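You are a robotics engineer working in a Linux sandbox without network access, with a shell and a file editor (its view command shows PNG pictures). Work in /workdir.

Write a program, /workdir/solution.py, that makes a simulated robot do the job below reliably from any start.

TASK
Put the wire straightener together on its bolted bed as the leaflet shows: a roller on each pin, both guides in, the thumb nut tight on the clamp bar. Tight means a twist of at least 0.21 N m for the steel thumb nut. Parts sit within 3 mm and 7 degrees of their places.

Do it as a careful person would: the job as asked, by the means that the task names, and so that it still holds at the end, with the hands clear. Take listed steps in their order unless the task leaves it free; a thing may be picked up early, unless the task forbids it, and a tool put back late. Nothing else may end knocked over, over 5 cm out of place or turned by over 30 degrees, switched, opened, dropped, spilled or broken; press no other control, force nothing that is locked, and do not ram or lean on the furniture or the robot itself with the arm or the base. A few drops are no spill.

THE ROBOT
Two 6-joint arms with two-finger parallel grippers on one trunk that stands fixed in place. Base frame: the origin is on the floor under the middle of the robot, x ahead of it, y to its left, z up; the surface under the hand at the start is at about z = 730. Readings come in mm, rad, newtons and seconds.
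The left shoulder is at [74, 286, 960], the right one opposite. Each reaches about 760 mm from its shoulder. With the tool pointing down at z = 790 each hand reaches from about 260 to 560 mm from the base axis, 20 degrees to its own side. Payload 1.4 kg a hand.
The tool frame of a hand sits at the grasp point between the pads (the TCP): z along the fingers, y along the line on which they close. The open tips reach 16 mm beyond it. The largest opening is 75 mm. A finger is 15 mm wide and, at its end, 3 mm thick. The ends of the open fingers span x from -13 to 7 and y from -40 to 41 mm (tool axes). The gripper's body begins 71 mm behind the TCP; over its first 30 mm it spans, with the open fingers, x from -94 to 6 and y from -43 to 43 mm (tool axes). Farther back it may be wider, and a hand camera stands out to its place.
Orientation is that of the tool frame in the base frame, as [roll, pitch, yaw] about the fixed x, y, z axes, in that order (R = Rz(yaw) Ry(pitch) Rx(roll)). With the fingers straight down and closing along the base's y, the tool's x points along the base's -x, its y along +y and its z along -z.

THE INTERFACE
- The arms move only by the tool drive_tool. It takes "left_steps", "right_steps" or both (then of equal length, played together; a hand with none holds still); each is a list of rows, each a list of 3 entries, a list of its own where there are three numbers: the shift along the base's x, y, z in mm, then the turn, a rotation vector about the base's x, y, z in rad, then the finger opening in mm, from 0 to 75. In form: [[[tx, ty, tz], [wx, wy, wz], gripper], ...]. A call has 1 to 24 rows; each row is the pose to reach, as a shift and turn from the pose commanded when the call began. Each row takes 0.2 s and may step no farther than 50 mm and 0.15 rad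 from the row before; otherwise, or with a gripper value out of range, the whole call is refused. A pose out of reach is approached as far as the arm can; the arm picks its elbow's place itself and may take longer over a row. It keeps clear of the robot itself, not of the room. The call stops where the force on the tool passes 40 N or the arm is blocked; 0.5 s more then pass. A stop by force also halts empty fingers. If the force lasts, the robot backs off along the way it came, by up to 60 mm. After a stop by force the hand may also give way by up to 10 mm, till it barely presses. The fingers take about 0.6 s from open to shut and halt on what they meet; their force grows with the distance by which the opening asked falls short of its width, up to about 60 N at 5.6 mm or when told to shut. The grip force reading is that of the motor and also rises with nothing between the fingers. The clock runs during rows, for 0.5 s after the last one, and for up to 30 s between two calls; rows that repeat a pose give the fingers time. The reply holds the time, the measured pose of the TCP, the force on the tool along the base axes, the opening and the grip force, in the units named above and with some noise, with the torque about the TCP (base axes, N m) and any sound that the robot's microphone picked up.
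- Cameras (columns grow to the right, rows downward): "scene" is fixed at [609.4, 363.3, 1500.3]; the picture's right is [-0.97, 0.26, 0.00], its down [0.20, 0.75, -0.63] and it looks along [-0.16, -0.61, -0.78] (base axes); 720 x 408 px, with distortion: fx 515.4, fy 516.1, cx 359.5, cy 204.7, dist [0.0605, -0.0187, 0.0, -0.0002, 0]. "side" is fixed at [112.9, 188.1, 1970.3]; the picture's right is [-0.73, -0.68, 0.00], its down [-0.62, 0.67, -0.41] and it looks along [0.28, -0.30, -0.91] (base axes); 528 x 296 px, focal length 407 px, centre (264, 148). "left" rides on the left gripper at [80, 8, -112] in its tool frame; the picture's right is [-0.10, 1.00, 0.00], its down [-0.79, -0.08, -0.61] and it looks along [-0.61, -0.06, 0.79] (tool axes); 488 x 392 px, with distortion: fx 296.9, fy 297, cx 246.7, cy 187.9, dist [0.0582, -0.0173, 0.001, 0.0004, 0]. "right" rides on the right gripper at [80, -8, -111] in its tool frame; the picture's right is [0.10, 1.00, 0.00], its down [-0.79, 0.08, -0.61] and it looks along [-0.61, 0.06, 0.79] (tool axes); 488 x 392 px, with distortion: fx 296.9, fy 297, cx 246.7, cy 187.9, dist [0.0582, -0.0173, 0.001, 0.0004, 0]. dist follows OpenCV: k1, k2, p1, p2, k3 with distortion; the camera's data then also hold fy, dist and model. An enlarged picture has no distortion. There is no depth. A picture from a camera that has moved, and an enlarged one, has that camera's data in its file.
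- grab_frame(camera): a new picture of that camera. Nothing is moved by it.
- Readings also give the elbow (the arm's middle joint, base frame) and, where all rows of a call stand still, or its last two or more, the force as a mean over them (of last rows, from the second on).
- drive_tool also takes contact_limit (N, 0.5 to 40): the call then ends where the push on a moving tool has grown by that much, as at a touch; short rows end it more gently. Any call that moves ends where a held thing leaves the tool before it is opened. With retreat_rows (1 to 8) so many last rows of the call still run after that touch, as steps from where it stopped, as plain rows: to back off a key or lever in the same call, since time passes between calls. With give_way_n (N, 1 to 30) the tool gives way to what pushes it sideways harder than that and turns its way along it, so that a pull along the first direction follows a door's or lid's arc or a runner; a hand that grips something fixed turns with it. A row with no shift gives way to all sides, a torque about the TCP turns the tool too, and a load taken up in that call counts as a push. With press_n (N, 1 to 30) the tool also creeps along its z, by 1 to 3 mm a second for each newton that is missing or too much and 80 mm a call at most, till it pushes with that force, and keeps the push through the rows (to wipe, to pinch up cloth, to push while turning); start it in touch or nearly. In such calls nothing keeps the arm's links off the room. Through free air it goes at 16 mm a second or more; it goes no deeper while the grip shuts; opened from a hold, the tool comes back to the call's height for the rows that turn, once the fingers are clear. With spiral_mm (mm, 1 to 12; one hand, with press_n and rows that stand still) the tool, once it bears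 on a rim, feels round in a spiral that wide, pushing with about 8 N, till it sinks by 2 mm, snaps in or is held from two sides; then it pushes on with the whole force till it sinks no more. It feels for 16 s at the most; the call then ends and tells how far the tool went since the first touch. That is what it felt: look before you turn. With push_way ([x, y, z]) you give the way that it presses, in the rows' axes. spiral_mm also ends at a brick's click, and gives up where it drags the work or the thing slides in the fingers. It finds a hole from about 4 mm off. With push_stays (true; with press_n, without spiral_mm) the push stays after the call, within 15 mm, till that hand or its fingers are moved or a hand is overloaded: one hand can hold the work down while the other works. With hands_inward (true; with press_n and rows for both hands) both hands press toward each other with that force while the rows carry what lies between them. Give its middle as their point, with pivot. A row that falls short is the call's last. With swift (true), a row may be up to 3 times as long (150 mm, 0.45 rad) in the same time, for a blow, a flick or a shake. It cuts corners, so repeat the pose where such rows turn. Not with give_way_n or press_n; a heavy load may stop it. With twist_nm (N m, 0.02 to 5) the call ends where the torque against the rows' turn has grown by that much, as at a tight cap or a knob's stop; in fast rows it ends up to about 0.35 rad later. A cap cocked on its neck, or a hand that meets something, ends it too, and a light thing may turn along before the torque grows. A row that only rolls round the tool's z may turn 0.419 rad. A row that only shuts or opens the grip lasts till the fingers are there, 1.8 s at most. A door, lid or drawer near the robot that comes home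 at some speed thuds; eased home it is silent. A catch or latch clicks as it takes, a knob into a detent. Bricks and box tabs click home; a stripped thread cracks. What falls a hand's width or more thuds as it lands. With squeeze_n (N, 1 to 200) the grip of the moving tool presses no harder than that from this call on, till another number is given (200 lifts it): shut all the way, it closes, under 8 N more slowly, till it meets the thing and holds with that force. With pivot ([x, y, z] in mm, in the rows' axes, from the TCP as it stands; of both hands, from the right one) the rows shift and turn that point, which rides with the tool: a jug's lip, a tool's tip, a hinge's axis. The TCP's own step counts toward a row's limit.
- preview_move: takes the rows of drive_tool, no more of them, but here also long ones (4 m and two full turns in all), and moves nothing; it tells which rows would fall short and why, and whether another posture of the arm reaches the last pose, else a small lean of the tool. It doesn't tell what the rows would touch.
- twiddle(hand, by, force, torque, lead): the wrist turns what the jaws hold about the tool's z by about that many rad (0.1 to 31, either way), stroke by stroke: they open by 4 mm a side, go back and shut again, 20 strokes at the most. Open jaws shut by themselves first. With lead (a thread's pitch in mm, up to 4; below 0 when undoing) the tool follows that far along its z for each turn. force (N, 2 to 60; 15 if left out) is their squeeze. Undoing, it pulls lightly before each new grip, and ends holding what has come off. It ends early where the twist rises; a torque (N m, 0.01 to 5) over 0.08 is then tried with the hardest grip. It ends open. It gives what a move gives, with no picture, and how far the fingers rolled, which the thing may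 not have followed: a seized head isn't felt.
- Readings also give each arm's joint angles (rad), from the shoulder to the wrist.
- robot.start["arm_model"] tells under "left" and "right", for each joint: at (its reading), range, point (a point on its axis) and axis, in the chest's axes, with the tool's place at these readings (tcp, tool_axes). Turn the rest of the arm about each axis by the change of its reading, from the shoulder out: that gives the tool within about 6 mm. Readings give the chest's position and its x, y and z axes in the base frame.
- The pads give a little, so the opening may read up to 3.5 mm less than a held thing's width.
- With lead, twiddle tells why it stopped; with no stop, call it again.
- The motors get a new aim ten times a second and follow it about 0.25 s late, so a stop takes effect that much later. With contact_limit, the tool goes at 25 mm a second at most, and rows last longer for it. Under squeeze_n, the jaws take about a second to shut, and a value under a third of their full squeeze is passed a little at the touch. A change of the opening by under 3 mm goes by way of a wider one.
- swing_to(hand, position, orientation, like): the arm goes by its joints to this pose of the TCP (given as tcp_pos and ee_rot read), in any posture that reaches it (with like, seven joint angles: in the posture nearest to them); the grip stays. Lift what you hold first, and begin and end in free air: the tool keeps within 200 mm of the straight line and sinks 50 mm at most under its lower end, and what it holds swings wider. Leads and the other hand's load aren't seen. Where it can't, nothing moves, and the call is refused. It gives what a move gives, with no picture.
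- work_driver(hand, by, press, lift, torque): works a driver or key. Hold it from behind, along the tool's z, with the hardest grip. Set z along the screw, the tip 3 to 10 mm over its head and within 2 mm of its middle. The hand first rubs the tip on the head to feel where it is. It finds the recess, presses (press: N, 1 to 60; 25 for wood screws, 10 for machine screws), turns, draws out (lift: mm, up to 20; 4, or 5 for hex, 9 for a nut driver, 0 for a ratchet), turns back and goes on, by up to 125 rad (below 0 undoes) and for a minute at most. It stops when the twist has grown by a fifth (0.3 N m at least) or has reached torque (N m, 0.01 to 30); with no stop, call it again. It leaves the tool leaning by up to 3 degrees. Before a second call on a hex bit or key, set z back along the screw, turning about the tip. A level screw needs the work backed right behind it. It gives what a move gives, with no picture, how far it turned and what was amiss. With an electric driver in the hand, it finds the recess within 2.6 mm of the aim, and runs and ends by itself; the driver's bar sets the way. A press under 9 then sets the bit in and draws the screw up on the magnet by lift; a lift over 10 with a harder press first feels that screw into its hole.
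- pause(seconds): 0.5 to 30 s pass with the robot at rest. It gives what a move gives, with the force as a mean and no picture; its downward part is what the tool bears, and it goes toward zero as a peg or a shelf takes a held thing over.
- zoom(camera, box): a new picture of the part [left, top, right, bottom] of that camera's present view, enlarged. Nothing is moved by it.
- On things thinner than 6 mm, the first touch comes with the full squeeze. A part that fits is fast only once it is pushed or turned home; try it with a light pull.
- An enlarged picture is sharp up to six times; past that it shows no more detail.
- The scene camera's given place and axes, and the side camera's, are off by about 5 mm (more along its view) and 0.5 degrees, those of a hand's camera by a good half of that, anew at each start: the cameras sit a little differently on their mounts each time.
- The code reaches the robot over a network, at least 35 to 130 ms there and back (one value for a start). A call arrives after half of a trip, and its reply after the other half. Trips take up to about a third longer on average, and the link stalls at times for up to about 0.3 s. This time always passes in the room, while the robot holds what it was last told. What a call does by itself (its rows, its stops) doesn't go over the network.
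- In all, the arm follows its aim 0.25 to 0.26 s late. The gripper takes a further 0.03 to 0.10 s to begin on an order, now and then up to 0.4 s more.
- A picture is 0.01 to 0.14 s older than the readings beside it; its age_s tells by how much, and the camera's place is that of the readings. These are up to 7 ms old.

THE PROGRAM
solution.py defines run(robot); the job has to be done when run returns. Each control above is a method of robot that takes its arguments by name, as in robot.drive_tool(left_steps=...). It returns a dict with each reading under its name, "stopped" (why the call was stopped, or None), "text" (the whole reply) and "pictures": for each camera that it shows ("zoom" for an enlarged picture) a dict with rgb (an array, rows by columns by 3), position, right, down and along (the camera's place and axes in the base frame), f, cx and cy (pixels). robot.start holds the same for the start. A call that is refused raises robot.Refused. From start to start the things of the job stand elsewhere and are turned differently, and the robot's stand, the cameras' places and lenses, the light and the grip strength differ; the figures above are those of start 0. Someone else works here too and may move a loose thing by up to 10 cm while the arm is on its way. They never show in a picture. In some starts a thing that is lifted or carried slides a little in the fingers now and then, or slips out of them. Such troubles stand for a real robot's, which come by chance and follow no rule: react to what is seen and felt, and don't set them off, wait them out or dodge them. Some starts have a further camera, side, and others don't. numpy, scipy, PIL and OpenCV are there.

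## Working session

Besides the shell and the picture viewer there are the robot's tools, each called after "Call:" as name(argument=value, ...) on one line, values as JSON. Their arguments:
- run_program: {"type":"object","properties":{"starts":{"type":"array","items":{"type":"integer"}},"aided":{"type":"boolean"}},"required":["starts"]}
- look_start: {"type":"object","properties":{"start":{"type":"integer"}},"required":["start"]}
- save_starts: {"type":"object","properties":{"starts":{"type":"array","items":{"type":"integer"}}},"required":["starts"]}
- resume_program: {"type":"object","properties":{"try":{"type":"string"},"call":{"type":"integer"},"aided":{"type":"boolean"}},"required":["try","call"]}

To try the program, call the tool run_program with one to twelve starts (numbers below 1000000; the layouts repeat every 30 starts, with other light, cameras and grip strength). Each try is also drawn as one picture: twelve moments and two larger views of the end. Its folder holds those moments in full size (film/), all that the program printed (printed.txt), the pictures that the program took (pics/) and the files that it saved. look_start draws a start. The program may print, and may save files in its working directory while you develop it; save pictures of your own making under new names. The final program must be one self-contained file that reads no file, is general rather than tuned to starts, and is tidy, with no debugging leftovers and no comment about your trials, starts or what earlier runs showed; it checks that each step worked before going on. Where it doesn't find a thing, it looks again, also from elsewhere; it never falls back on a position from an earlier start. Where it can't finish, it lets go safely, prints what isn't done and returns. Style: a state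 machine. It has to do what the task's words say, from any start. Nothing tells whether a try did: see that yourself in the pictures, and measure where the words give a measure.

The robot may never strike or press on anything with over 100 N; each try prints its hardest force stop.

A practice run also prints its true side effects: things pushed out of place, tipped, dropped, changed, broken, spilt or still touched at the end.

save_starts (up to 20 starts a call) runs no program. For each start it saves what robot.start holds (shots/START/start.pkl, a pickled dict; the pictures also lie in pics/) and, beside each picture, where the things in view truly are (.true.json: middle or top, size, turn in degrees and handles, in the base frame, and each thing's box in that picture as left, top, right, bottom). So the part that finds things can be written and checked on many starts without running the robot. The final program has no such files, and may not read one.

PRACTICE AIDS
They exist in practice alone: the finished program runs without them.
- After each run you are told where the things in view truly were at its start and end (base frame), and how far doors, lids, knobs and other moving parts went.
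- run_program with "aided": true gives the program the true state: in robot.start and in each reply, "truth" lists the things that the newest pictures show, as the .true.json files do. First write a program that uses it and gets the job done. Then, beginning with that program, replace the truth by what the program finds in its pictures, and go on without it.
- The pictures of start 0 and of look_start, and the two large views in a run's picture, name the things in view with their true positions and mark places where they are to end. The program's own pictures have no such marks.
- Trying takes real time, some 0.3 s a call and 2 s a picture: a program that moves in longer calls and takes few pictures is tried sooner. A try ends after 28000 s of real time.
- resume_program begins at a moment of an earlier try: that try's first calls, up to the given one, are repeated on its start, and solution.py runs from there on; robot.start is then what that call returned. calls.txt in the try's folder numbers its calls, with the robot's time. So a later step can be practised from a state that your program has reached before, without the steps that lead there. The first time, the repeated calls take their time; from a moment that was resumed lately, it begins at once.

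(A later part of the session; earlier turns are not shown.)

```bash
cd /workdir; cat src/p5*.py src/p6*.py
```

```text
# ---------------------------------------------------------------------------- the arms

FLIP = np.diag([-1.0, 1, -1, 1])        # the tool pointing down, its camera toward -x
REST = shift(200, 0, 35) @ FLIP         # where a hand waits, seen from its shoulder
SHOULDERS = {"left": (60, 300, 960), "right": (60, -300, 960)}
UPPER_ARM, FOREARM, WRIST, FLANGE = 264, (245, 60), 74, (44, 166.3)
LINKS = [(shift(0, 0, 0), Z), (shift(20, 0, 0), Y),
         (shift(0, 0, UPPER_ARM) @ about(Y, -np.pi / 2), Y),
         (shift(FOREARM[0], 0, FOREARM[1]) @ about(Y, -np.pi / 2), Y),
         (shift(0, 0, -WRIST), X), (shift(0, 0, 0), -Z)]
JOINT_RANGES = np.array([(-2.5, 2.5), (-1.53, 2.05), (0.3, 3.0), (-1.51, 1.51), (-1.51, 1.51),
                         (-2.05, 2.05)])
LONGEST_SPAN = 514                      # from the shoulder to the wrist
YAW_PLAY = 0.13 * DEG                   # the first joint's backlash, which no reading shows
FRICTION = np.array([0.08, 0.2, 0.18, 0.5, 0.38, 0.4]) * DEG   # how far each joint trails its aim


class Setback(Exception):
    """A step did not work out."""


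def joint_frames(joints):
    """The frames of the six joints and of the tool, seen from the shoulder."""
    frames = [np.eye(4)]
    for (link, axis), angle in zip(LINKS, np.moveaxis(joints, -1, 0)):
        frames.append(frames[-1] @ link @ about(axis, angle))
    return frames[1:] + [frames[-1] @ shift(-FLANGE[0], 0, -FLANGE[1]) @ FLIP]


def forward(joints):
    return joint_frames(joints)[-1]


def backward(tools):
    """Joint angles for tool poses seen from the shoulder, and the span that each takes."""
    wrist = (tools @ (-FLANGE[0], 0, -FLANGE[1], 1))[..., :3]
    yaw = np.arctan2(wrist[..., 1], wrist[..., 0])
    way = (about(Z, -yaw) @ tools)[..., :3, 2]
    pitch, side = np.arctan2(way[..., 0], -way[..., 2]), np.arcsin(np.clip(way[..., 1], -1, 1))
    rest = about(X, -side) @ about(Y, pitch) @ about(Z, -yaw) @ tools @ FLIP
    out = np.hypot(wrist[..., 0], wrist[..., 1]) - 20 - WRIST * np.sin(pitch)
    up = wrist[..., 2] + WRIST * np.cos(pitch)
    span, forearm = np.hypot(out, up), np.hypot(*FOREARM)
    bend = np.arccos(np.clip((span ** 2 - UPPER_ARM ** 2 - forearm ** 2) / (2 * UPPER_ARM * forearm),
                             -1, 1))
    rise = np.arctan2(up, out) + np.arctan2(forearm * np.sin(bend), UPPER_ARM + forearm * np.cos(bend))
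    elbow = bend + np.arctan2(FOREARM[1], FOREARM[0])
    roll = -np.arctan2(rest[..., 1, 0], rest[..., 0, 0])
    return np.stack([yaw, np.pi / 2 - rise, elbow, np.pi / 2 + rise - elbow - pitch, side, roll],
                    -1), span


def eased(count):
    """Shares of a way for so many rows, starting and ending softly."""
    return (1 - np.cos(np.arange(1, count + 1) / count * np.pi)) / 2


def rows_needed(twist, pace, turn=0.13):
    return max(1, int(np.ceil(1.57 * max(norm(twist[:3]) / pace, norm(twist[3:]) / turn))))


class Arm:
    """One arm: where its hand truly is, and how to get it to a pose in spite of soft joints."""

    def __init__(self, robot, side):
        self.robot, self.side = robot, side
        self.shoulder = shift(SHOULDERS[side])
        self.errors = np.zeros(18)      # joint zeros, the shoulder's place, the hand's place
        self.local = np.eye(4)          # what the last picture of the bed left unexplained
        self.sightings = []
        self.command = self.reading_in(robot.start)
        self.joints = backward(self.command)[0]
        self.slack = 0.0                # where the first joint stands in its backlash
        self.sag = np.zeros(6)          # how far each joint comes to rest short of its aim
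        self.sag_doubt = 9.0            # the variance of that, over that of a single stop
        self.command_known = True
        self.opening = 75.0
        self.load = np.empty((0, 3))    # the corners of what it holds, in the tool frame
        self.rests = []                 # the poses in which it can wait, the outermost last
        self.parked = None              # the one in which it waits
        self.other = None
        self.shunned = []               # poses in which the present step has gone wrong
        self.reply = robot.start
        self.lens = View(robot.start["pictures"][side])
        self.read_mount = inv(shift(SHOULDERS[side]) @ self.command) @ self.lens.read_pose
        self.mount = self.read_mount

    # ---- where the hand is

    def reading_in(self, reply):
        rotation = Rotation.from_euler("xyz", reply[self.side + "_ee_rot"]).as_matrix()
        return pose_of(rotation, np.subtract(reply[self.side + "_tcp_pos"], SHOULDERS[self.side]))

    def note(self, reading):
        joints = backward(reading)[0]
        self.slack = np.clip(self.slack + joints[0] - self.joints[0], -YAW_PLAY, YAW_PLAY)
        self.joints = joints

    @property
    def links(self):
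        return self.joints - np.eye(6)[0] * self.slack

    @property
    def gap(self):
        """The measured opening of the fingers."""
        return self.reply[self.side + "_opening"]

    def model(self, links, errors):
        return (self.shoulder @ motion(errors[6:12]) @ forward(links + errors[:6])
                @ motion(errors[12:]))

    def tool_at(self, links):
        return self.local @ self.model(links, self.errors)

    @property
    def tool(self):
        return self.tool_at(self.links)

    def links_for(self, tools):
        origin = self.local @ self.shoulder @ motion(self.errors[6:12])
        joints, span = backward(inv(origin) @ tools @ inv(motion(self.errors[12:])))
        return joints - self.errors[:6], span

    def within_reach(self, tool, span=LONGEST_SPAN):
        """The pose, drawn in toward the shoulder as far as it is out of reach."""
        for _ in range(3):
            inward = (self.shoulder[:3, 3] - tool[:3, 3]) * (1, 1, 0)
            tool = shift(inward / norm(inward) * max(0, self.links_for(tool)[1] - span)) @ tool
        return tool

    def learn_place(self, tool, trust):
        """Takes in that the hand is truly at this pose, and fits the arm's errors anew."""
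        near = [s for s in self.sightings if norm(s[0] - self.links) < 6 * DEG]
        self.sightings = [s for s in self.sightings if not any(s is n for n in near[1:])]
        self.sightings.append((self.links, tool, trust))
        links, tools, trusts = (np.array(column) for column in zip(*self.sightings))
        doubt = np.r_[np.full(6, 3.5 * DEG), spread(14, 2, 0.1, 0.6), spread(1, 1, 0.4, 0.4)]

        def misses(errors):
            now = self.model(links, errors)
            turns = Rotation.from_matrix(now[:, :3, :3] @ tools[:, :3, :3].transpose(0, 2, 1))
            off = np.c_[now[:, :3, 3] - tools[:, :3, 3], turns.as_rotvec()] / spread(1, 1, 0.3, 0.3)
            return np.r_[(off * trusts[:, None]).ravel(), errors / doubt]

        self.errors = least_squares(misses, self.errors, x_scale=doubt, loss="soft_l1",
                                    f_scale=2, max_nfev=8).x
        self.local = tool @ inv(self.model(self.links, self.errors))

    # ---- its camera

    def picture(self, points=None, most=3):
        """A picture from the hand's camera; an enlarged one if points to be shown are given."""
        if points is None:
            view = View(self.robot.grab_frame(camera=self.side)["pictures"][self.side])
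        else:
            self.lens.pose = self.tool @ self.mount
            box = self.lens.box_round(points, most)
            view = View(self.robot.zoom(camera=self.side, box=box)["pictures"]["zoom"])
        self.note(inv(shift(SHOULDERS[self.side])) @ view.read_pose @ inv(self.read_mount))
        view.pose = self.tool @ self.mount
        return view

    def find_fingers(self, view):
        """Measures how the camera sits on the hand, by the outline of the open fingers."""
        view = view.seen_from(view.pose @ inv(self.read_mount))
        outline = finger_outline(self.gap)
        _, _, slide = best_slides(view, view.edge_maps(1.5), outline, [np.eye(4)], 22, 1)[0]
        start = shift(view.pose[:3, :2] @ slide / view.scale(np.zeros(3)))
        found = fit(view, outline, np.eye(4), spread(4, 4, 0.3, 0.3), (3, 2, 2, 1.4, 1), start)
        if found.support > 0.6:
            self.mount = inv(found.pose) @ self.read_mount
        return found.support > 0.6

    # ---- moving

    def send(self, aims, **options):
        """Drives through poses as the motors read them."""
        rows = []
        for aim in aims:
            last = rows[-1] if rows else self.command
            step = between(last, aim)
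            count = int(max(norm(step[:3]) / 48, norm(step[3:]) / 0.145)) + 1
            rows += [motion(step * (i + 1) / count, last[:3, 3]) @ last for i in range(count)]
        for first in range(0, len(rows), 24):
            twists = [between(self.command, row) for row in rows[first:first + 24]]
            steps = [[twist[:3].tolist(), twist[3:].tolist(), self.opening] for twist in twists]
            self.reply = self.robot.drive_tool(**{self.side + "_steps": steps}, **options)
            self.note(self.reading_in(self.reply))
            if self.reply["stopped"] or "out of reach" in self.reply["text"]:
                self.command, self.command_known = forward(self.joints + self.sag), False
                if self.reply["stopped"] or norm(twists) > 1e-6:
                    raise Setback(self.reply["stopped"] or f"the {self.side} arm falls short")
                return
            self.command = rows[first:first + 24][-1]

    def follow(self, tools, rest=2, free=True):
        """Takes the hand through poses, one to a row. Each joint is aimed as far ahead as its
        friction holds it back; in free air its sag is learnt from where it stops."""
        links = np.vstack([self.links, self.links_for(np.array(tools))[0]])
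        rows = np.arange(1, len(links))
        heading = links[np.minimum(rows + 1, rows[-1])] - links[np.maximum(rows - 6, 0)]
        heading = np.clip(heading / (0.08 * DEG), -1, 1)
        aims = links[1:] + self.sag + heading * FRICTION
        aims[:, 0] += heading[:, 0] * YAW_PLAY + (1 - abs(heading[:, 0])) * self.slack
        margin = 0 if self.command_known else 3 * DEG
        aims = np.clip(aims, *(JOINT_RANGES + (margin, -margin)).T)
        self.send(forward(np.vstack([aims] + [aims[-1:]] * rest)))
        if free and not self.command_known:
            self.command, self.command_known = forward(aims[-1] + self.links - links[-1]), True
        elif free:
            self.sag_doubt += 0.2 + abs(links[-1] - links[0]).max() / (15 * DEG)
            gain = self.sag_doubt / (self.sag_doubt + 1)
            self.sag += gain * np.clip(links[-1] - self.links, -0.03, 0.03)
            self.sag_doubt *= 1 - gain

    def glide(self, goal, pace=12, rest=2, free=True):
        """Goes straight to a pose, by at most pace mm a row."""
        start = self.tool
        twist = between(start, goal)
        tools = [motion(twist * share, start[:3, 3]) @ start
                 for share in eased(rows_needed(twist, pace))]
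        self.follow([self.within_reach(tool) for tool in tools], rest, free)

    def trace(self, poses, pace=2.5, turn=0.06):
        """Goes slowly from pose to pose, in touch with the work."""
        tools = []
        for start, end in zip(poses, poses[1:]):
            twist = between(start, end)
            count = int(max(norm(twist[:3]) / pace, norm(twist[3:]) / turn, 1)) + 1
            tools += [motion(twist * (i + 1) / count, start[:3, 3]) @ start for i in range(count)]
        self.follow([self.within_reach(tool) for tool in tools], free=False)

    def clear(self, tool, room, extra=0):
        """The pose, moved up and away till the hand and its load are clear of everything."""
        points = apply(tool, np.vstack([hand_points(self.opening), self.load]))
        up = max(0, CARRY_HEIGHT + extra - points[:, 2].min())
        aside = max(0, room.wall_y + 6 + extra - points[:, 1].min())
        ahead = max(0, 6 + extra - room.stand.distance(points + up * Z).min())
        back = max(0, 14 + extra - room.leaflet.distance(points + up * Z).min()) * 1.15
        return self.within_reach(shift(room.base[:3, 0] * ahead + (-back, aside, up)) @ tool, LONGEST_SPAN - 7)

    def travel(self, goal, room, extra=0):
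        """Swings over everything on the table to the nearest clear pose to a goal."""
        self.local, self.parked = np.eye(4), None
        ends = np.array([self.clear(self.tool, room), self.clear(goal, room, extra)])
        way = np.linspace(*self.links_for(ends)[0], 14)[1:-1]
        bulge = 14 * min(1, norm(between(*ends)[:3]) / 150)
        way = [self.clear(self.tool_at(links), room, extra + bulge * min(i + 1, 12 - i, 3) / 3)
               for i, links in enumerate(way)]
        path = [self.tool, ends[0], *way, ends[1]]
        twists = [between(*pair) for pair in zip(path, path[1:])]
        rows = np.cumsum([0] + [max(norm(t[:3]) / 42, norm(t[3:]) / 0.135, 1e-6) for t in twists])
        places = np.interp(eased(int(1.57 * rows[-1]) + 2) * rows[-1], rows, np.arange(len(path)))
        legs = np.minimum(places.astype(int), len(twists) - 1)
        self.follow([motion(twists[leg] * (place - leg), path[leg][:3, 3]) @ path[leg]
                     for leg, place in zip(legs, places)])

    def sparing_yaw(self, goal, point):
        """The goal, leant about a point so that the first joint need not turn by a hair."""
        change = self.links_for(goal)[0][0] - self.links[0]
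        if abs(change) > 0.3 * DEG:
            return goal
        wrist = apply(goal, (-FLANGE[0], 0, -FLANGE[1]))
        outward = (wrist - self.shoulder[:3, 3]) * (1, 1, 0)
        return motion(np.r_[0, 0, 0, outward * change / (wrist - point)[2]], point) @ goal

    def settle(self, goal, point, tolerance, pace=12, tries=3):
        """Goes to a pose and corrects until a point that rides with the hand is in its place."""
        for _ in range(tries):
            aim = self.sparing_yaw(goal, point)
            self.glide(aim, pace)
            if norm(twist_of(self.tool @ inv(aim), point)[:3] * (1, 1, 0.6)) < tolerance:
                break

    def set_fingers(self, opening, **options):
        self.opening = float(np.clip(opening, 0, 75))
        self.sag_doubt += 1
        self.send([self.command] * 2, **options)


# ---------------------------------------------------------------------------- planning

CARRY_HEIGHT = 70                       # nothing on the table or the bed stands taller
PINCH = np.array([2, 0, 10.5])          # where the pads take a thing, in the tool frame
FINGERTIP = np.array([(FINGER_FRONT, 0, 16), (-4.4, 0, 16), (-27.6, 0, -12.45)])
FINGER_SKIN = np.minimum(np.vstack([solid.skin(step) for solid, step in zip(FINGER, (5, 9, 14, 22))]),
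                         (99, 99, FINGERTIP[0, 2]))
BODY_SKIN = np.vstack([solid.skin(22) for solid in HAND_BODY]
                      + [solid.skin(11) for solid in CAMERA_BODY])
PICK_ROOM, RELEASE_ROOM = 8, 6          # how much wider than a thing the fingers open round it
AZIMUTHS, TILTS = np.arange(0, 360, 10) * DEG, np.arange(-45, 56, 5) * DEG
ARMS_APART = 200


def hand_points(opening):
    finger = FINGER_SKIN + (0, opening / 2, 0)
    return np.vstack([finger, finger * (1, -1, 1), BODY_SKIN])


def facing(azimuth, tilt):
    """The hand with its fingers leaning by tilt toward an azimuth, closing level."""
    return about(Z, azimuth) @ about(Y, -np.asarray(tilt)) @ FLIP


@dataclass
class Room:
    """What stands round the table."""
    near_edge: float
    right_edge: float
    leaflet_foot: np.ndarray
    base: np.ndarray
    scene: View

    def __post_init__(self):
        self.wall_y = self.right_edge - 8
        wall = cuboid((-900, 900), (self.wall_y - 300, self.wall_y), (-100, 900))
        self.stand = cuboid((-300, 176), (-600, 600), (0, 880)).moved(self.base)
        start, end = self.leaflet_foot
        foot = [start + share * (end - start) for share in (-0.5, 1.4)]
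        self.leaflet = Solid([(x + back, y, z) for x, y in foot
                              for back, z in ((-4, 0), (135, 275), (400, 275), (400, 0))])
        self.solids = [wall, self.stand, self.leaflet]

    def on_table(self, points, rim=0):
        return ((points[..., 0] > self.near_edge + rim) & (points[..., 1] > self.right_edge + rim)
                & (self.leaflet.distance(points * (1, 1, 0) + Z) > 0))


def crowding(tools, opening, solids):
    """A cost for how near the hand comes to solids at each pose; infinite where it meets one."""
    points = hand_points(opening)
    margins = 0.3 + 0.045 * np.maximum(0, norm(points[:, ::2] - PINCH[::2], axis=1) - 12)
    placed = np.einsum("nij,pj->npi", tools[:, :3, :3], points) + tools[:, None, :3, 3]
    over_table = (placed[..., 2] - margins).min(1, where=points[:, 2] < -20, initial=99)
    cost = np.where((over_table < 0) | (placed[..., 2].min(1) < 0), np.inf, np.exp(-over_table / 3))
    for solid in solids:
        low, high = solid.corners.min(0) - 16, solid.corners.max(0) + 16
        if not len(tools) or (tools[:, :3, 3].min(0) - high).max() > 220 \
                or (low - tools[:, :3, 3].max(0)).max() > 220:
            continue
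        poses, close = np.nonzero(placed[..., 2] < high[2])
        near = placed[poses, close]
        inside = ((near > low) & (near < high)).all(1)
        clear = np.full(len(tools), 99.0)
        np.minimum.at(clear, poses[inside], solid.distance(near[inside]) - margins[close[inside]])
        cost += np.where(clear < 0, np.inf, 1.5 * np.exp(-np.maximum(clear, 0) / 3))
    return cost


def elbow_room(arm, tools):
    """How far, seen from above, an arm keeps at each pose from the other, which makes way."""
    wrist, shoulder = (tools @ (-FLANGE[0], 0, -FLANGE[1], 1))[..., :2], arm.shoulder[:2, 3]
    start, end = apply(arm.other.rests[-1] @ inv(REST), [(-90, 0, 0), (245, 0, 0)])[:, :2]
    way = end - start
    points = np.array([shoulder + share * (wrist - shoulder) for share in (0.7, 0.85, 1)]) - start
    return norm(points - np.clip(points @ way / (way @ way), 0, 1)[..., None] * way, axis=-1).min(0)


def strain(arm, tools):
    """A cost for how awkward each pose is for an arm; infinite where it is out of reach."""
    links, span = arm.links_for(tools)
    room = np.minimum(links - JOINT_RANGES[:, 0], JOINT_RANGES[:, 1] - links).min(-1)
    tilt = np.arctan2(-tools[..., 2, 0], -tools[..., 2, 2])
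    spare = LONGEST_SPAN - 3 - span
    apart = elbow_room(arm, tools) - ARMS_APART
    cost = ((np.maximum(0, span - 480) / 22) ** 2 + 6 * np.exp(-np.maximum(spare, 0) / 3)
            + 2 * np.exp(-np.maximum(room, 0) / (5 * DEG)) + ((tilt - 12 * DEG) / (28 * DEG)) ** 2
            + 0.3 * links[..., 5] ** 2 + links[..., 4] ** 2 + 4 * np.exp(-np.maximum(apart, 0) / 15))
    for tool in arm.shunned:
        cost += 3 * np.exp(-(((tools - tool)[..., :3, :] / (0.3, 0.3, 0.3, 60)) ** 2).sum((-2, -1)))
    unable = (spare < 0) | (room < 2.5 * DEG) | (apart < 0) | (tools[..., 2, 2] > -0.45)
    return np.where(unable, np.inf, cost)


def effort(arm, tools, opening, solids, lift=0):
    """The cost of working at each pose, from which the hand has to rise by lift."""
    cost = np.maximum(strain(arm, tools), strain(arm, shift(0, 0, lift) @ tools))
    able = np.isfinite(cost)
    if able.any():
        _, first, same = np.unique(tools[able].round(3) + 0.0, axis=0, return_index=True,
                                   return_inverse=True)
        cost[able] += crowding(tools[able][first], opening, solids)[same.ravel()]
    return cost


def grips(thing, rough=False):
    """The ways to take a thing as it lies: a width, tool poses, and a cost for each pose.
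    Rough ways meet a slim thing askew, which does for taking it to a better place."""
    kind, pose, corners = thing.kind, thing.pose, thing.corners
    if kind.turns == 0 and abs(pose[2, 2]) > 0.9:
        ways = [(AZIMUTHS, 0)]
    else:
        skews = (0, -15, 15, -30, 30, 45) if rough and kind in (GUIDE, PIN) else (0,)
        ways = [(np.arctan2(axis[1], axis[0]) + (skew + np.array([-90, 90])) * DEG, abs(skew) / 6)
                for width, axis in zip(kind.size, pose[:3, :3].T) if width < 60 and abs(axis[2]) < 0.4
                for skew in skews]
    for azimuths, cost in ways:
        length, width, _ = np.ptp(corners @ about(Z, azimuths[0])[:3, :3], axis=0)
        steps = 8 if length > 60 else 6 if length > 34 else 0 if upright(pose) else 2
        offsets = np.unique(np.arange(-2, 3) * steps)
        azimuth, tilt, offset = np.array(list(itertools.product(azimuths, TILTS, offsets))).T
        tools = facing(azimuth, tilt)
        ahead = about(Z, azimuth)[:, :2, 0] * offset[:, None]
        tools[:, :2, 3] = thing.at[:2] + ahead - tools[:, :2, :3] @ PINCH
        low, high = corners[:, 2].min(), corners[:, 2].max()
        bite = kind.bite if abs(pose[2, 2]) > 0.9 else (high - low) / 2 + 4
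        tools[:, 2, 3] = max(high - bite, 1.5) - (tools[:, 2, :3] @ FINGERTIP.T).min(1)
        grazing = (tilt > 26 * DEG) & (not upright(pose))
        yield width, tools, cost + (offset / 10) ** 2 + 15 * grazing


def equivalents(kind, pose):
    """All poses in which a thing looks and works the same as in this one."""
    turns = pose @ about(Z, np.arange(0, 360, 360 / (kind.turns or 36)) * DEG)
    return np.vstack([turns, turns @ about(X, np.pi)]) if kind in (PIN, ROLLER) else turns


@dataclass
class Plan:
    """An arm, how it holds a thing, and the pose to bring the thing to."""
    cost: float = np.inf
    arm: object = None
    width: float = 0
    grip: np.ndarray = None     # the tool's pose in the thing's frame
    goal: np.ndarray = None
    thing: Thing = None
    seat: object = None

    def __post_init__(self):
        self.start = self.thing and self.thing.pose


@dataclass
class Choice:
    """Grips of one width that an arm has on a thing: tool poses in its frame, and their costs."""
    arm: object
    width: float
    grips: np.ndarray
    costs: np.ndarray


def pick_choices(arms, thing, solids, rough=False):
    """The grips that the arms can make on a thing where it lies."""
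    choices, lift = [], 50 if not upright(thing.pose) else 18 if thing.kind is PIN else 0
    for arm, (width, tools, costs) in itertools.product(arms, list(grips(thing, rough))):
        costs = costs + effort(arm, tools, width + PICK_ROOM, solids, lift)
        able = np.isfinite(costs)
        if able.any():
            choices.append(Choice(arm, width, inv(thing.pose) @ tools[able], costs[able]))
    return choices


def placing_costs(choice, seat, solids):
    """The poses that a part may take in a seat, and the cost of each with each grip."""
    goals = equivalents(seat.kind, seat.at_depth(seat.depth))
    tools = (goals[:, None] @ choice.grips).reshape(-1, 4, 4)
    costs = effort(choice.arm, tools, choice.width + RELEASE_ROOM, solids, seat.depth + 4)
    return goals, choice.costs + costs.reshape(len(goals), -1)


def best_plan(choices, thing, seat, solids):
    """The cheapest of these grips for also putting the thing in a seat."""
    best = Plan()
    for choice in choices:
        goals, costs = placing_costs(choice, seat, solids)
        goal, grip = np.unravel_index(costs.argmin(), costs.shape)
        if costs.min() < best.cost:
            best = Plan(costs.min(), choice.arm, choice.width, choice.grips[grip], goals[goal],
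                        thing, seat)
    return best


def table_costs(choice, rest):
    """The cost of each grip on a part that rests on the bare table in this way."""
    tools = rest @ choice.grips
    costs = np.where(tools[:, 2, 2] < -0.45, choice.costs, np.inf)
    able = np.isfinite(costs)
    if able.any():
        costs[able] += crowding(tools[able], choice.width + PICK_ROOM, [])
    return costs


def least_strain(choices, rest, poses):
    """For each pose of a part on the table, about the least cost of working on it there."""
    least = np.full(len(poses), np.inf)
    for choice in choices:
        costs = table_costs(choice, rest)
        for i in np.argsort(costs)[:min(10, np.isfinite(costs).sum())]:
            least = np.minimum(least, costs[i] + strain(choice.arm, poses @ choice.grips[i]))
    return least


def stopover_plan(choices, arms, thing, seat, solids, room):
    """The best way to set a part down, with one of these grips, on a free place of the table:
    standing, so that it can go on to its seat, or else lying so that it can be stood up."""
    kind = thing.kind
    spots = grid((-230, 100), (-300, 181), 30).reshape(-1, 3)
    free = np.min([solid.distance(spots + 4 * Z) for solid in solids], 0) - norm(kind.size) / 2
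    able = (free > 10) & room.on_table(spots, 70)
    unseen = ~room.scene.inside(room.scene.project(spots), 15)
    drawbacks = (3 * np.exp(-free / 20) + norm(spots, axis=1) / 200 + 4 * unseen)[able]
    places = np.array([shift(spot) @ about(Z, np.arange(0, 360, 15) * DEG) for spot in spots[able]])
    alike = equivalents(kind, np.eye(4))[::1 if kind.turns else 36]
    inward = [Choice(c.arm, c.width, (alike[:, None] @ c.grips).reshape(-1, 4, 4),
                     np.tile(c.costs, len(alike))) for c in choices]

    def onward_costs(choice, rest):
        if upright(rest):
            return placing_costs(choice, seat, solids)[1].min(0)
        return table_costs(choice, kind.rests[0]) + 15

    best = Plan()
    for rest in kind.rests[:1] if upright(thing.pose) else kind.rests:
        onward = [Choice(arm, width, inv(rest) @ tools, costs)
                  for arm in arms for width, tools, costs in grips(Thing(kind, rest))]
        for choice in onward:
            choice.costs = onward_costs(choice, rest)
        poses = (places @ rest).reshape(-1, 4, 4)
        costs = least_strain(inward, rest, poses) + np.minimum(least_strain(onward, rest, poses), 60)
        costs = costs.reshape(len(places), -1) + drawbacks[:, None]
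        for spot in np.argsort(costs.min(1))[:12]:
            stop = Thing(kind, places[spot, costs[spot].argmin()] @ rest)
            plan = best_plan(choices, thing, Seat(kind, stop.pose, 0, 0), solids)
            plan.cost += drawbacks[spot]
            if plan.cost + 15 * (not upright(rest)) < best.cost:
                later = [onward_costs(choice, rest).min() for choice in pick_choices(arms, stop, solids)]
                plan.cost += min([60, *later])
                best = min(best, plan, key=lambda plan: plan.cost)
    return best


@dataclass(eq=False)
class Seat:
    """A part's place on the bed, or a stopover on the table."""
    kind: Kind
    pose: np.ndarray
    rim: float                  # the height at which the part's underside first meets it
    depth: float                # how far the hand takes the part in before it lets go
    host: object = None         # the seat of the part that this one goes into or onto
    thing: Thing = None         # the part that was put here
    checked: bool = False       # whether it has been seen to sit right

    @property
    def mouth(self):
        """The middle of the rim, wherever the host truly sits."""
        mouth = np.r_[self.pose[:2, 3], self.rim]
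        if self.host:
            mouth[:2] = apply(self.host.thing.pose @ inv(self.host.pose), mouth)[:2]
        return mouth

    @property
    def place(self):
        """The pose in which the part is to end."""
        return pose_of(self.pose[:3, :3], np.r_[self.mouth[:2], self.pose[2, 3]])

    def at_depth(self, depth):
        """The pose of a part that has gone in so far."""
        half = abs(self.pose[2, :3]) @ self.kind.size / 2
        return pose_of(self.pose[:3, :3], self.mouth + (half - depth) * Z)


def leaflet_seats():
    """The places of all parts, in the leaflet's order; far ones come before near ones."""
    block = Seat(BLOCK, shift(2.85, 0, 18) @ about(Z, -90 * DEG), RAIL_TOP, 8)
    pins = [Seat(PIN, block.pose @ shift(hole, 13), RAIL_TOP, 14, block) for hole in BLOCK_HOLES]
    pins += [Seat(PIN, shift(hole, 31), RAIL_TOP, 14) for hole in RAIL_HOLES]
    return [block,
            Seat(BAR, shift(STUD, 32) @ about(Z, 90 * DEG), STUD_TOP, 24),
            Seat(NUT, shift(STUD, 45.5), STUD_TOP, 2),
            *pins,
            *[Seat(ROLLER, shift(pin.pose[:2, 3], 33), PIN_TOP, 12, pin) for pin in pins],
            *[Seat(GUIDE, shift(place, 28) @ about(Z, 90 * DEG), RAIL_TOP, 14) for place in SOCKETS]]


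class Search:
    """Where to aim next at a seat's mouth, given where the tries that missed it came down."""
    OFFSETS = grid((-3.5, 3.6), (-3.5, 3.6), 0.25)[..., :2].reshape(-1, 2)

    def __init__(self, play):
        self.play = play                # how far off a part may come down and still go in
        self.odds = (1 + (self.OFFSETS ** 2).sum(1) / 2.5) ** -3
        self.drift = np.zeros(2)        # how far from its aim the hand tends to come down
        self.misses = 0

    def chances(self, landings, blur):
        apart = norm((landings[:, None] - self.OFFSETS) / self.play, axis=-1)
        return 1 / (1 + np.exp((apart - 1) / blur))

    @property
    def aim(self):
        return self.OFFSETS[(self.chances(self.OFFSETS, 0.4) @ self.odds).argmax()] - self.drift

    def missed(self, landing):
        self.drift = self.drift + np.clip(0.5 * (landing - self.aim - self.drift), -1, 1)
        self.odds = self.odds * (1 - 0.92 * self.chances(landing[None], 0.2)[0])
        self.misses += 1
```

```bash
cd /workdir; sed -n 1,430p src/p7*.py
```

```text
# ---------------------------------------------------------------------------- the job

CALIBRATION_VIEWS = [(0, 30, 0, 200), (35, 25, 0, 150), (-35, 25, 0, 150), (0, 12, 18, 130),
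                     (0, 48, -15, 150)]     # azimuth, tilt, side tilt (degrees) and distance
SEARCH_SPOTS = [(x, y, 0) for x in (-190, 30) for y in (-320, -110, 90, 280)]
MOST_SETBACKS = 8                           # for one part
MOST_MISSES = 12                            # of a seat's mouth, with one grip
THREAD_PITCH, NUT_OPENING = 1.25, 41
NUT_TWIST, NUT_HELD_TWIST = 0.45, 0.26      # N m beyond the running nut's: at one step, at two


class State(enum.Enum):
    LOCATE = enum.auto()
    CALIBRATE = enum.auto()
    SURVEY = enum.auto()
    SEARCH = enum.auto()
    CONFIRM = enum.auto()
    FIND_TOP = enum.auto()
    CHOOSE = enum.auto()
    APPROACH = enum.auto()
    GRASP = enum.auto()
    CARRY = enum.auto()
    SET_DOWN = enum.auto()
    INSERT = enum.auto()
    LOWER = enum.auto()
    LOWER_BAR = enum.auto()
    THREAD = enum.auto()
    RELEASE = enum.auto()
    CHECK = enum.auto()
    SHOVE = enum.auto()
    TIGHTEN = enum.auto()
    INSPECT = enum.auto()
    RECOVER = enum.auto()
    FINISH = enum.auto()
    DONE = enum.auto()


class Job:
    """The state machine. Each state is a method of the same name that gives the next state, or
    raises a Setback, which leads to RECOVER."""

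    def __init__(self, robot):
        self.robot = robot
        self.arms = [Arm(robot, side) for side in SHOULDERS]
        self.arms[1].other, self.arms[0].other = self.arms
        self.room = None
        self.scene = None
        self.seats = leaflet_seats()
        self.loose = []                 # the things that stand on the table or in the rack
        self.leads = []                 # what may be a missing part, till it is seen from near by
        self.unsearched = []            # the stretches of the table that the hands have yet to look at
        self.first_tiles = []           # the scene camera's pictures from before anything was moved
        self.first_places = []          # the corners of the parts in them
        self.last_tiles = []
        self.plan = Plan()
        self.hold = np.eye(4)           # the held thing's pose in the tool frame
        self.taken_with = np.eye(4)     # the tool's pose when it took that thing
        self.probe = None
        self.touch = None               # the tool's pose when the held part last stood on a rim
        self.farness = collections.Counter()    # how much too far off each hand sees each kind
        self.tight = False
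        self.setbacks = collections.Counter()

    def work(self):
        state = State.LOCATE
        while state is not State.DONE:
            state = self.step(state)

    def step(self, state):
        try:
            return getattr(self, state.name.lower())()
        except (Setback, self.robot.Refused) as setback:
            print(f"Setback in {state.name}: {setback}")
            self.note_setback()
            return State.DONE if state is State.FINISH else State.RECOVER

    def note_setback(self, weight=1):
        """Counts a setback against the present step, and steers later plans off the failed one."""
        self.setbacks[self.next_seat] += weight
        if self.plan.grip is not None:
            self.plan.arm.shunned += [pose @ self.plan.grip for pose in (self.plan.start, self.plan.goal)]

    # ---- what is where

    @property
    def next_seat(self):
        return next((seat for seat in self.seats
                     if not seat.checked or seat.kind is NUT and not self.tight), None)

    @property
    def things(self):
        return self.loose + [seat.thing for seat in self.seats if seat.thing]

    def missing(self, kinds):
        """Those of these kinds that are not all accounted for."""
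        return [kind for kind in kinds if sum(thing.kind is kind for thing in self.things) < kind.count]

    def solids(self, without=None):
        return [solid for thing in self.things if thing is not without for solid in thing.solids()]

    def obstacles(self, without=None):
        return BED.solids + self.room.solids + self.solids(without)

    def scene_view(self, box=None):
        if box is None:
            view = View(self.robot.grab_frame(camera="scene")["pictures"]["scene"])
        else:
            view = View(self.robot.zoom(camera="scene", box=box)["pictures"]["zoom"])
        view.pose = self.scene.pose @ inv(self.scene.read_pose) @ view.read_pose
        view.table = table_colour(view, self.things)
        return view

    def hand_view(self, arm, points=None):
        view = arm.picture(points)
        view.screens = [solid.moved(arm.tool) for solid in hand_solids(arm.gap)[:-2]]
        view.table = table_colour(view, self.things)
        return view

    def hand_by_bed(self, arm, wide=False):
        """Looks at the bed. Gives the view from where the hand truly is, and the bed's fit."""
        view = self.hand_view(arm)
        held = self.plan.thing.kind.shape.placed(arm.tool @ self.hold) if len(arm.load) else []
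        view.screens += held
        screened, believed = view.behind(self.solids()), view.pose
        found = Fit(np.eye(4)) if wide else find_camera(screened, spread(3, 3, 1, 1))
        if found.support < 0.55:
            screened.pose = believed
            found = find_camera(screened, spread(15, 15, 4, 4), wide=True)
        view.pose = screened.pose
        view.screens = [solid.moved(view.pose @ inv(believed)) for solid in view.screens]
        return view, found

    def sight_bed(self, arm, wide=False):
        """Corrects the arm's place by the bed, if that shows. Gives the view."""
        view, found = self.hand_by_bed(arm, wide)
        if found.support > 0.5:
            arm.learn_place(view.pose @ inv(arm.mount), min(1, 0.5 / found.doubt[:3].max()))
        return view

    def sight_thing(self, arm, thing, radius):
        """Finds a thing near its known place with the hand's camera, and corrects that. Gives the view."""
        kind, first = thing.kind, radius > 6
        points = np.vstack([thing.corners + way * (radius + 6) for way in (X, -X, Y, -Y)])
        view = self.hand_view(arm, points).behind(BED.solids + self.solids(thing))
        level, lying = abs(thing.pose[2, :3]).max() > 0.999, abs(thing.pose[2, 2]) < 0.9
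        turns = np.arange(0, 360, 6) if kind is GUIDE or lying else np.arange(-8, 9, 4)
        turns = turns if first and (kind.turns or lying) else [0]
        poses = [motion(np.r_[0, 0, 0, Z * turn * DEG], thing.at) @ thing.pose for turn in turns]
        seen = locate(view, kind, poses, radius, spread(4, 2, 0.1 if level else 3, 8), 6)
        if seen.score < 0.35:
            if lying and not first:
                return view
            self.loose.remove(thing)
            raise Setback(f"the {kind.name} is not where it was")
        alike = equivalents(kind, seen.pose)
        if kind is GUIDE and lying:
            alike = np.vstack([alike, alike @ about(X, np.pi)])
        thing.pose = min(alike, key=lambda pose: norm(between(thing.pose, pose)[3:]))
        return view

    def sight_hold(self, arm):
        """Measures how the held thing sits in the fingers, in which it may have slid."""
        kind, centre = self.plan.thing.kind, self.hold[:3, 3]
        if not self.holding(arm):
            raise Setback(f"the {kind.name} slipped out")
        points = apply(arm.tool @ self.hold, kind.corners * 1.15 + 3 * np.sign(kind.corners))
        view = self.hand_view(arm, points).seen_from(arm.tool)
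        coarse = view.excerpt(centre, norm(kind.size) / 2 + 12, 1.6)
        poses = [motion(np.r_[0, 0, 0, Y * turn * DEG], PINCH) @ self.hold for turn in range(-35, 36, 5)]
        if kind is GUIDE or not upright(self.plan.thing.pose):
            poses += list(self.hold @ about(self.plan.thing.pose[2, :3], np.arange(-45, 46, 6) * DEG))
        guesses = [shift(view.pose[:3, :2] @ slide / coarse.scale(centre) * (1, 0, 1)) @ pose
                   for _, pose, slide in best_slides(coarse, coarse.edge_maps(1.2), kind.shape, poses, 16, 3)]
        widths = (*np.geomspace(max(2, view.scale(centre) * 1.4), 1.4, 4), 1, 0.7)
        doubt = np.r_[2, 0.5, 2, np.array([1, 1 if kind is PIN else 1.8, 3]) * DEG]
        found = likeliest([fit(view, kind.shape, guess, doubt, widths, pivot=PINCH)
                           for guess in (self.hold, *guesses)])
        if found.support > 0.42:
            self.hold = found.pose
            arm.load = apply(self.hold, kind.corners)

    def sight_host(self, view, seat):
        """Measures where the part truly sits that another is to go into or onto."""
        host = seat.host.thing
        doubt = spread(0.3, 0.1, 0.2, 1) if host.kind is PIN else spread(0.7, 0.2, 0.2, 1)
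        found = fit(view.behind(BED.solids + self.solids(host)), host.kind.shape, seat.host.place, doubt)
        if found.support > 0.5 and found.shown > 0.3:
            host.pose = found.pose

    def lower_end(self, tool):
        """Where the held part's lower end is with the tool at a pose."""
        pose = tool @ self.hold
        return apply(pose, (0, 0, -self.plan.thing.kind.size[2] / 2 * np.sign(pose[2, 2])))

    def sight_depth(self, arm):
        """How deep the held part is in its seat. The readings can't tell, as the hand bends under load."""
        view, found = self.hand_by_bed(arm)
        bend = 0 if found.support > 0.5 else 2.5
        self.touch = shift(0, 0, bend) @ view.pose @ inv(arm.mount)
        return self.plan.seat.rim - self.lower_end(self.touch)[2]

    def draw_hold_nearer(self, arm, distance):
        """Moves the held part's believed place along the line on which the camera sees its end."""
        sight = arm.mount[:3, 3] - apply(inv(arm.tool), self.lower_end(arm.tool))
        self.hold = shift(sight / norm(sight) * distance) @ self.hold

    def learn_from_miss(self, arm):
        """Notes where the part came down. A picture tells poorly how far off a slim part is;
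        that it stood on the rim tells it well."""
        seat, end = self.plan.seat, self.lower_end(self.touch)
        if seat.kind in (PIN, GUIDE) and abs(seat.rim - end[2]) < 5:
            sight = apply(self.touch, arm.mount[:3, 3]) - end
            nearer = np.clip((seat.rim - end[2]) * norm(sight) / max(sight[2], 40), -5, 5)
            self.draw_hold_nearer(arm, nearer)
            self.farness[arm, seat.kind] += 0.6 * nearer * (self.probe.misses == 0)
        self.probe.missed((self.lower_end(self.touch) - seat.mouth)[:2])

    def sight_seat(self, view, seat):
        """The fit of a part in its seat, or else somewhere above it."""
        place, kind = seat.place, seat.kind
        view = view.behind(BED.solids + self.solids(seat.thing))
        guesses = [shift(0, 0, up) @ place for up in np.arange(0, seat.at_depth(-2)[2, 3] - place[2, 3], 4)]
        if kind is BLOCK:
            guesses += [shift(0, out * side, 4.3) @ place @ about(Y, 5.4 * DEG * side)
                        for side in (-1, 1) for out in (2, 5, 8, 11, 14)]
        widths = (*np.geomspace(max(2, view.scale(place[:3, 3])), 1.4, 3), 1, 0.7)
        doubt = spread(1.2, 1.5, 2, 2) if kind is BLOCK else spread(0.7, 1.5, 0.1, 2)
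        return likeliest([fit(view, kind.shape, guess, doubt, widths) for guess in guesses])

    def overlook(self, arm, point, azimuth, tilt=25, side=0, distance=75):
        """Takes the open hand to where its camera has a clear view of a point."""
        outward = np.arctan2(*(point - arm.shoulder[:3, 3])[1::-1])
        turn = about(Z, outward) @ about(X, side * DEG) @ facing(azimuth * DEG, tilt * DEG)
        self.bring(arm, shift(point) @ turn @ shift(30, 0, -distance), 75.0, 30)

    def look_down(self, arm, point, azimuth, distance):
        """Takes the open hand to a steep view of a point: from farther back or from another side
        where it has to. Tells whether there is such a view."""
        outward = np.arctan2(*(point - arm.shoulder[:3, 3])[1::-1])
        back, turn = np.array(list(itertools.product(range(9), (0, -15, 15, -40, 40)))).T
        tools = shift(point) @ facing(outward + (azimuth + turn) * DEG, np.minimum(5 + 6 * back, 35) * DEG)
        tools[:, :3, 3] += tools[:, :3, 0] * 30 - tools[:, :3, 2] * (distance + 25 * back[:, None])
        costs = effort(arm, tools, 75, self.room.solids) + back + abs(turn) / 12
        if np.isfinite(costs.min()):
            self.bring(arm, tools[costs.argmin()], 75.0, 15)
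        return np.isfinite(costs.min())

    def examine(self, arm, seat):
        """Looks whether a part is in its seat, from other sides too if it does not seem so."""
        corners, fits = apply(seat.place, seat.kind.corners), []
        for azimuth in (None, -30, 30):
            if azimuth is not None:
                self.overlook(arm, seat.mouth, azimuth)
            self.sight_bed(arm)
            view = self.hand_view(arm, np.vstack([corners, corners + 20 * Z]))
            sight = view.eye - seat.mouth
            if norm(sight[:2]) > 0.35 * sight[2]:
                fits.append(self.sight_seat(view, seat))
                if seated(seat, fits[-1]):
                    return fits[-1]
        return max(fits, key=lambda found: found.support, default=Fit(seat.place))

    # ---- the arms

    def lay_out_rests(self):
        """Works out where each arm can wait, from straight ahead outward as far as the wall lets it."""
        for arm, outward in zip(self.arms, (1, -1)):
            rests = arm.shoulder @ about(Z, outward * np.arange(-20, 61, 5) * DEG) @ REST
            clear = [apply(rest, BODY_SKIN)[:, 1].min() > self.room.wall_y + 22 for rest in rests]
            rests = list(rests[:max(1, np.cumprod(clear).sum())])
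            arm.rests = rests[4:] or rests[-1:]

    def nearest_arm(self, point):
        return min(self.arms, key=lambda arm: norm(arm.shoulder[:3, 3] - point))

    def shade(self, arm, tool):
        """How much of the table an arm hides from the scene camera at a pose."""
        joints = [frame[:3, 3] for frame in joint_frames(arm.links_for(tool)[0])]
        points = apply(arm.shoulder, np.linspace(joints[:-1], joints[1:], 6).reshape(-1, 3))
        points = np.vstack([points, apply(tool, BODY_SKIN[::8])])
        eye = self.scene.eye
        shadow = eye + (points - eye) * eye[2] / (eye[2] - points[:, 2:])
        beyond = (abs(shadow[:, :2] - (-50, -75)) - (250, 350)).max(1)
        return ramp(beyond, 90, -30) @ ramp(self.room.stand.distance(shadow), -20, 60)

    def park(self, arm, rest):
        if arm.parked is not rest:
            arm.opening = 75.0
            try:
                arm.travel(rest, self.room)
            except Setback:
                arm.rests = arm.rests[:-2] or arm.rests[:1]
                raise
            arm.parked = rest

    def bring(self, arm, goal, opening, extra=0):
        """Clears the other arm away, and takes this one over a goal."""
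        self.park(arm.other, arm.other.rests[-1])
        arm.opening = opening
        arm.travel(goal, self.room, extra)

    def holding(self, arm):
        return arm.opening == 0 and min(self.plan.thing.kind.size) - 4 < arm.gap < self.plan.width + 2.5

    def let_go(self, arm, opening, rise):
        """Opens the fingers and takes them straight up, clear of everything."""
        arm.load = np.empty((0, 3))
        arm.set_fingers(opening)
        start = arm.tool
        arm.glide(shift(0, 0, rise) @ start, 8, 0)
        arm.glide(arm.clear(shift(0, 0, rise) @ start, self.room), 20)

    def goal_tool(self, depth, aside=(0, 0)):
        """The tool's pose that has the held part so deep in its seat."""
        position = self.plan.seat.at_depth(depth)[:3, 3] + np.r_[aside, 0]
        return pose_of(self.plan.goal[:3, :3], position) @ inv(self.hold)

    def eased_aside(self, arm):
        """How far off the seat's middle the hand has to stay so as not to bear on its sides."""
        mouth = self.plan.seat.mouth
        return np.clip(twist_of(arm.tool @ inv(self.goal_tool(4)), mouth)[:2], -2, 2)

    def replan(self, seat):
        """Plans anew for the part in the hand: to a seat, else to a stopover, else back where it was."""
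        arm, thing, solids = self.plan.arm, self.plan.thing, self.obstacles()
        choices = [Choice(arm, arm.gap + 1, inv(self.hold)[None], np.zeros(1))]
        plan = best_plan(choices, thing, seat, solids) if seat else Plan()
        if not plan.arm:
            plan = stopover_plan(choices, self.arms, thing, self.next_seat, solids, self.room)
        if not plan.arm:
            pose = pose_of((self.taken_with @ self.hold)[:3, :3], thing.at)
            back = Seat(thing.kind, pose, thing.corners[:, 2].min(), 0)
            plan = Plan(0, arm, arm.gap + 1, inv(self.hold), pose, thing, back)
        self.plan = plan
        return State.CARRY

    def hold_changed(self):
        change = between(self.hold, inv(self.plan.grip))
        return norm(change[:3]) > 5 or norm(change[3:]) > 5 * DEG

    # ---- the states: finding and choosing

    def locate(self):
        """Finds the bed with the scene camera, and with it the frame that all places are kept in."""
        if self.setbacks:
            for arm in self.arms:
                arm.send([REST] * 3)
        scene = View(self.robot.grab_frame(camera="scene")["pictures"]["scene"])
        bed = find_bed(scene).pose
        box = scene.box_round(apply(bed, BED.solids[0].corners * 1.2))
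        found = fit(View(self.robot.zoom(camera="scene", box=box)["pictures"]["zoom"]),
                    BED, bed, spread(10, 8, 0.5, 3))
        if found.support < 0.42:
            raise Setback("the bed is not in sight")
        scene.pose = inv(found.pose) @ scene.read_pose
        scene.table = table_colour(scene)
        base = inv(shift(found.pose[:2, 3], TABLE_HEIGHT) @ about(Z, yaw_of(found.pose)))
        self.scene, self.room = scene, Room(*table_edges(scene), leaflet_foot(scene), base, scene)
        for arm in self.arms:
            arm.find_fingers(arm.lens)
            arm.shoulder = base @ arm.shoulder
        self.lay_out_rests()
        return State.CALIBRATE

    def calibrate(self):
        """Shows each hand the bed from several sides, to learn the errors of its arm."""
        for arm in self.arms:
            self.plan = Plan(arm=arm)
            for view in CALIBRATION_VIEWS:
                self.overlook(arm, np.zeros(3), *view)
                self.sight_bed(arm, wide=True)
            if len(arm.sightings) < 3:
                raise Setback(f"the {arm.side} hand does not see the bed")
        return State.SURVEY

    def survey(self):
        """Finds the loose things with the scene camera. After the first time it looks only for
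        those that have moved, and these count as no more than leads."""
        for arm in sorted(self.arms, key=lambda arm: arm.parked is not None):
            self.park(arm, min(arm.rests, key=lambda rest: self.shade(arm, rest)))
        self.scene = self.scene_view()
        boxes = tile_boxes(self.scene, grid((-310, 230), (-450, 330), 20).reshape(-1, 3))
        tiles = [self.scene_view(box) for box in boxes]
        if self.first_tiles:
            self.forget_moved(tiles)
        for kind in (RACK, BLOCK, REEL):
            self.loose += sift(self.finds([self.scene], [kind], fallen=False), self.things)
        pins = [pin for rack in self.loose if rack.kind is RACK for pin in self.pins_in(rack)]
        if self.first_tiles:
            self.leads = sift(pins + self.finds(tiles, PARTS, fallen=True), self.things, 0.3, 2)
        else:
            self.loose += sift(pins, self.things)
            self.loose += sift(self.finds(tiles, PARTS[:-1], fallen=False), self.things)
            self.first_tiles = tiles
            self.first_places = [thing.corners for thing in self.loose if thing.kind in PARTS]
        self.last_tiles = tiles
        last = self.plan.thing.at * (1, 1, 0) if self.plan.thing else np.zeros(3)
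        self.unsearched = sorted([last, *SEARCH_SPOTS], key=lambda spot: norm(spot - last))
        self.leads.sort(key=lambda lead: norm(lead.at - last) / 1000 + 0.1 * on_bed(lead.at) - lead.score)
        return State.CHOOSE

    def forget_moved(self, tiles):
        """Forgets the things whose places look different from last time, and marks the pixels
        that have changed since the first time or showed a part then."""
        changes = [tile.change_since(last) for tile, last in zip(tiles, self.last_tiles)]
        for thing in list(self.loose):
            there = [change[tile.silhouette(thing.corners) > 0] for tile, change in zip(tiles, changes)]
            if np.concatenate([[0], *there]).mean() > 0.2:
                self.loose.remove(thing)
        for tile, first in zip(tiles, self.first_tiles):
            tile.fresh = np.max([tile.change_since(first), *map(tile.silhouette, self.first_places)], 0)

    def finds(self, views, kinds, fallen):
        """What these views show of those of these kinds that are not all accounted for."""
        return [thing for view, kind in itertools.product(views, self.missing(kinds))
                for thing in detect(view, kind, self.things, self.room, fallen)]

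    def pins_in(self, rack):
        """What an enlarged picture of the rack shows in each of its holes."""
        corners = apply(rack.pose, RACK.shape.solids[0].corners * (1.5, 1.2, 1))
        view = self.scene_view(self.scene.box_round(np.vstack([corners, corners + 50 * Z])))
        rack.pose = fit(view, RACK.shape, rack.pose, spread(3, 0.7, 0.2, 3)).pose
        fits = [fit(view.behind(rack.solids()), PIN.shape, rack.pose @ shift(hole, 20),
                    spread(1.5, 0.7, 0.5, 1)) for hole in RACK_HOLES]
        return [Thing(PIN, found.pose, found.support, view.eye) for found in fits]

    def search(self):
        """Looks at one more stretch of the table with a hand's camera, for a missing part."""
```

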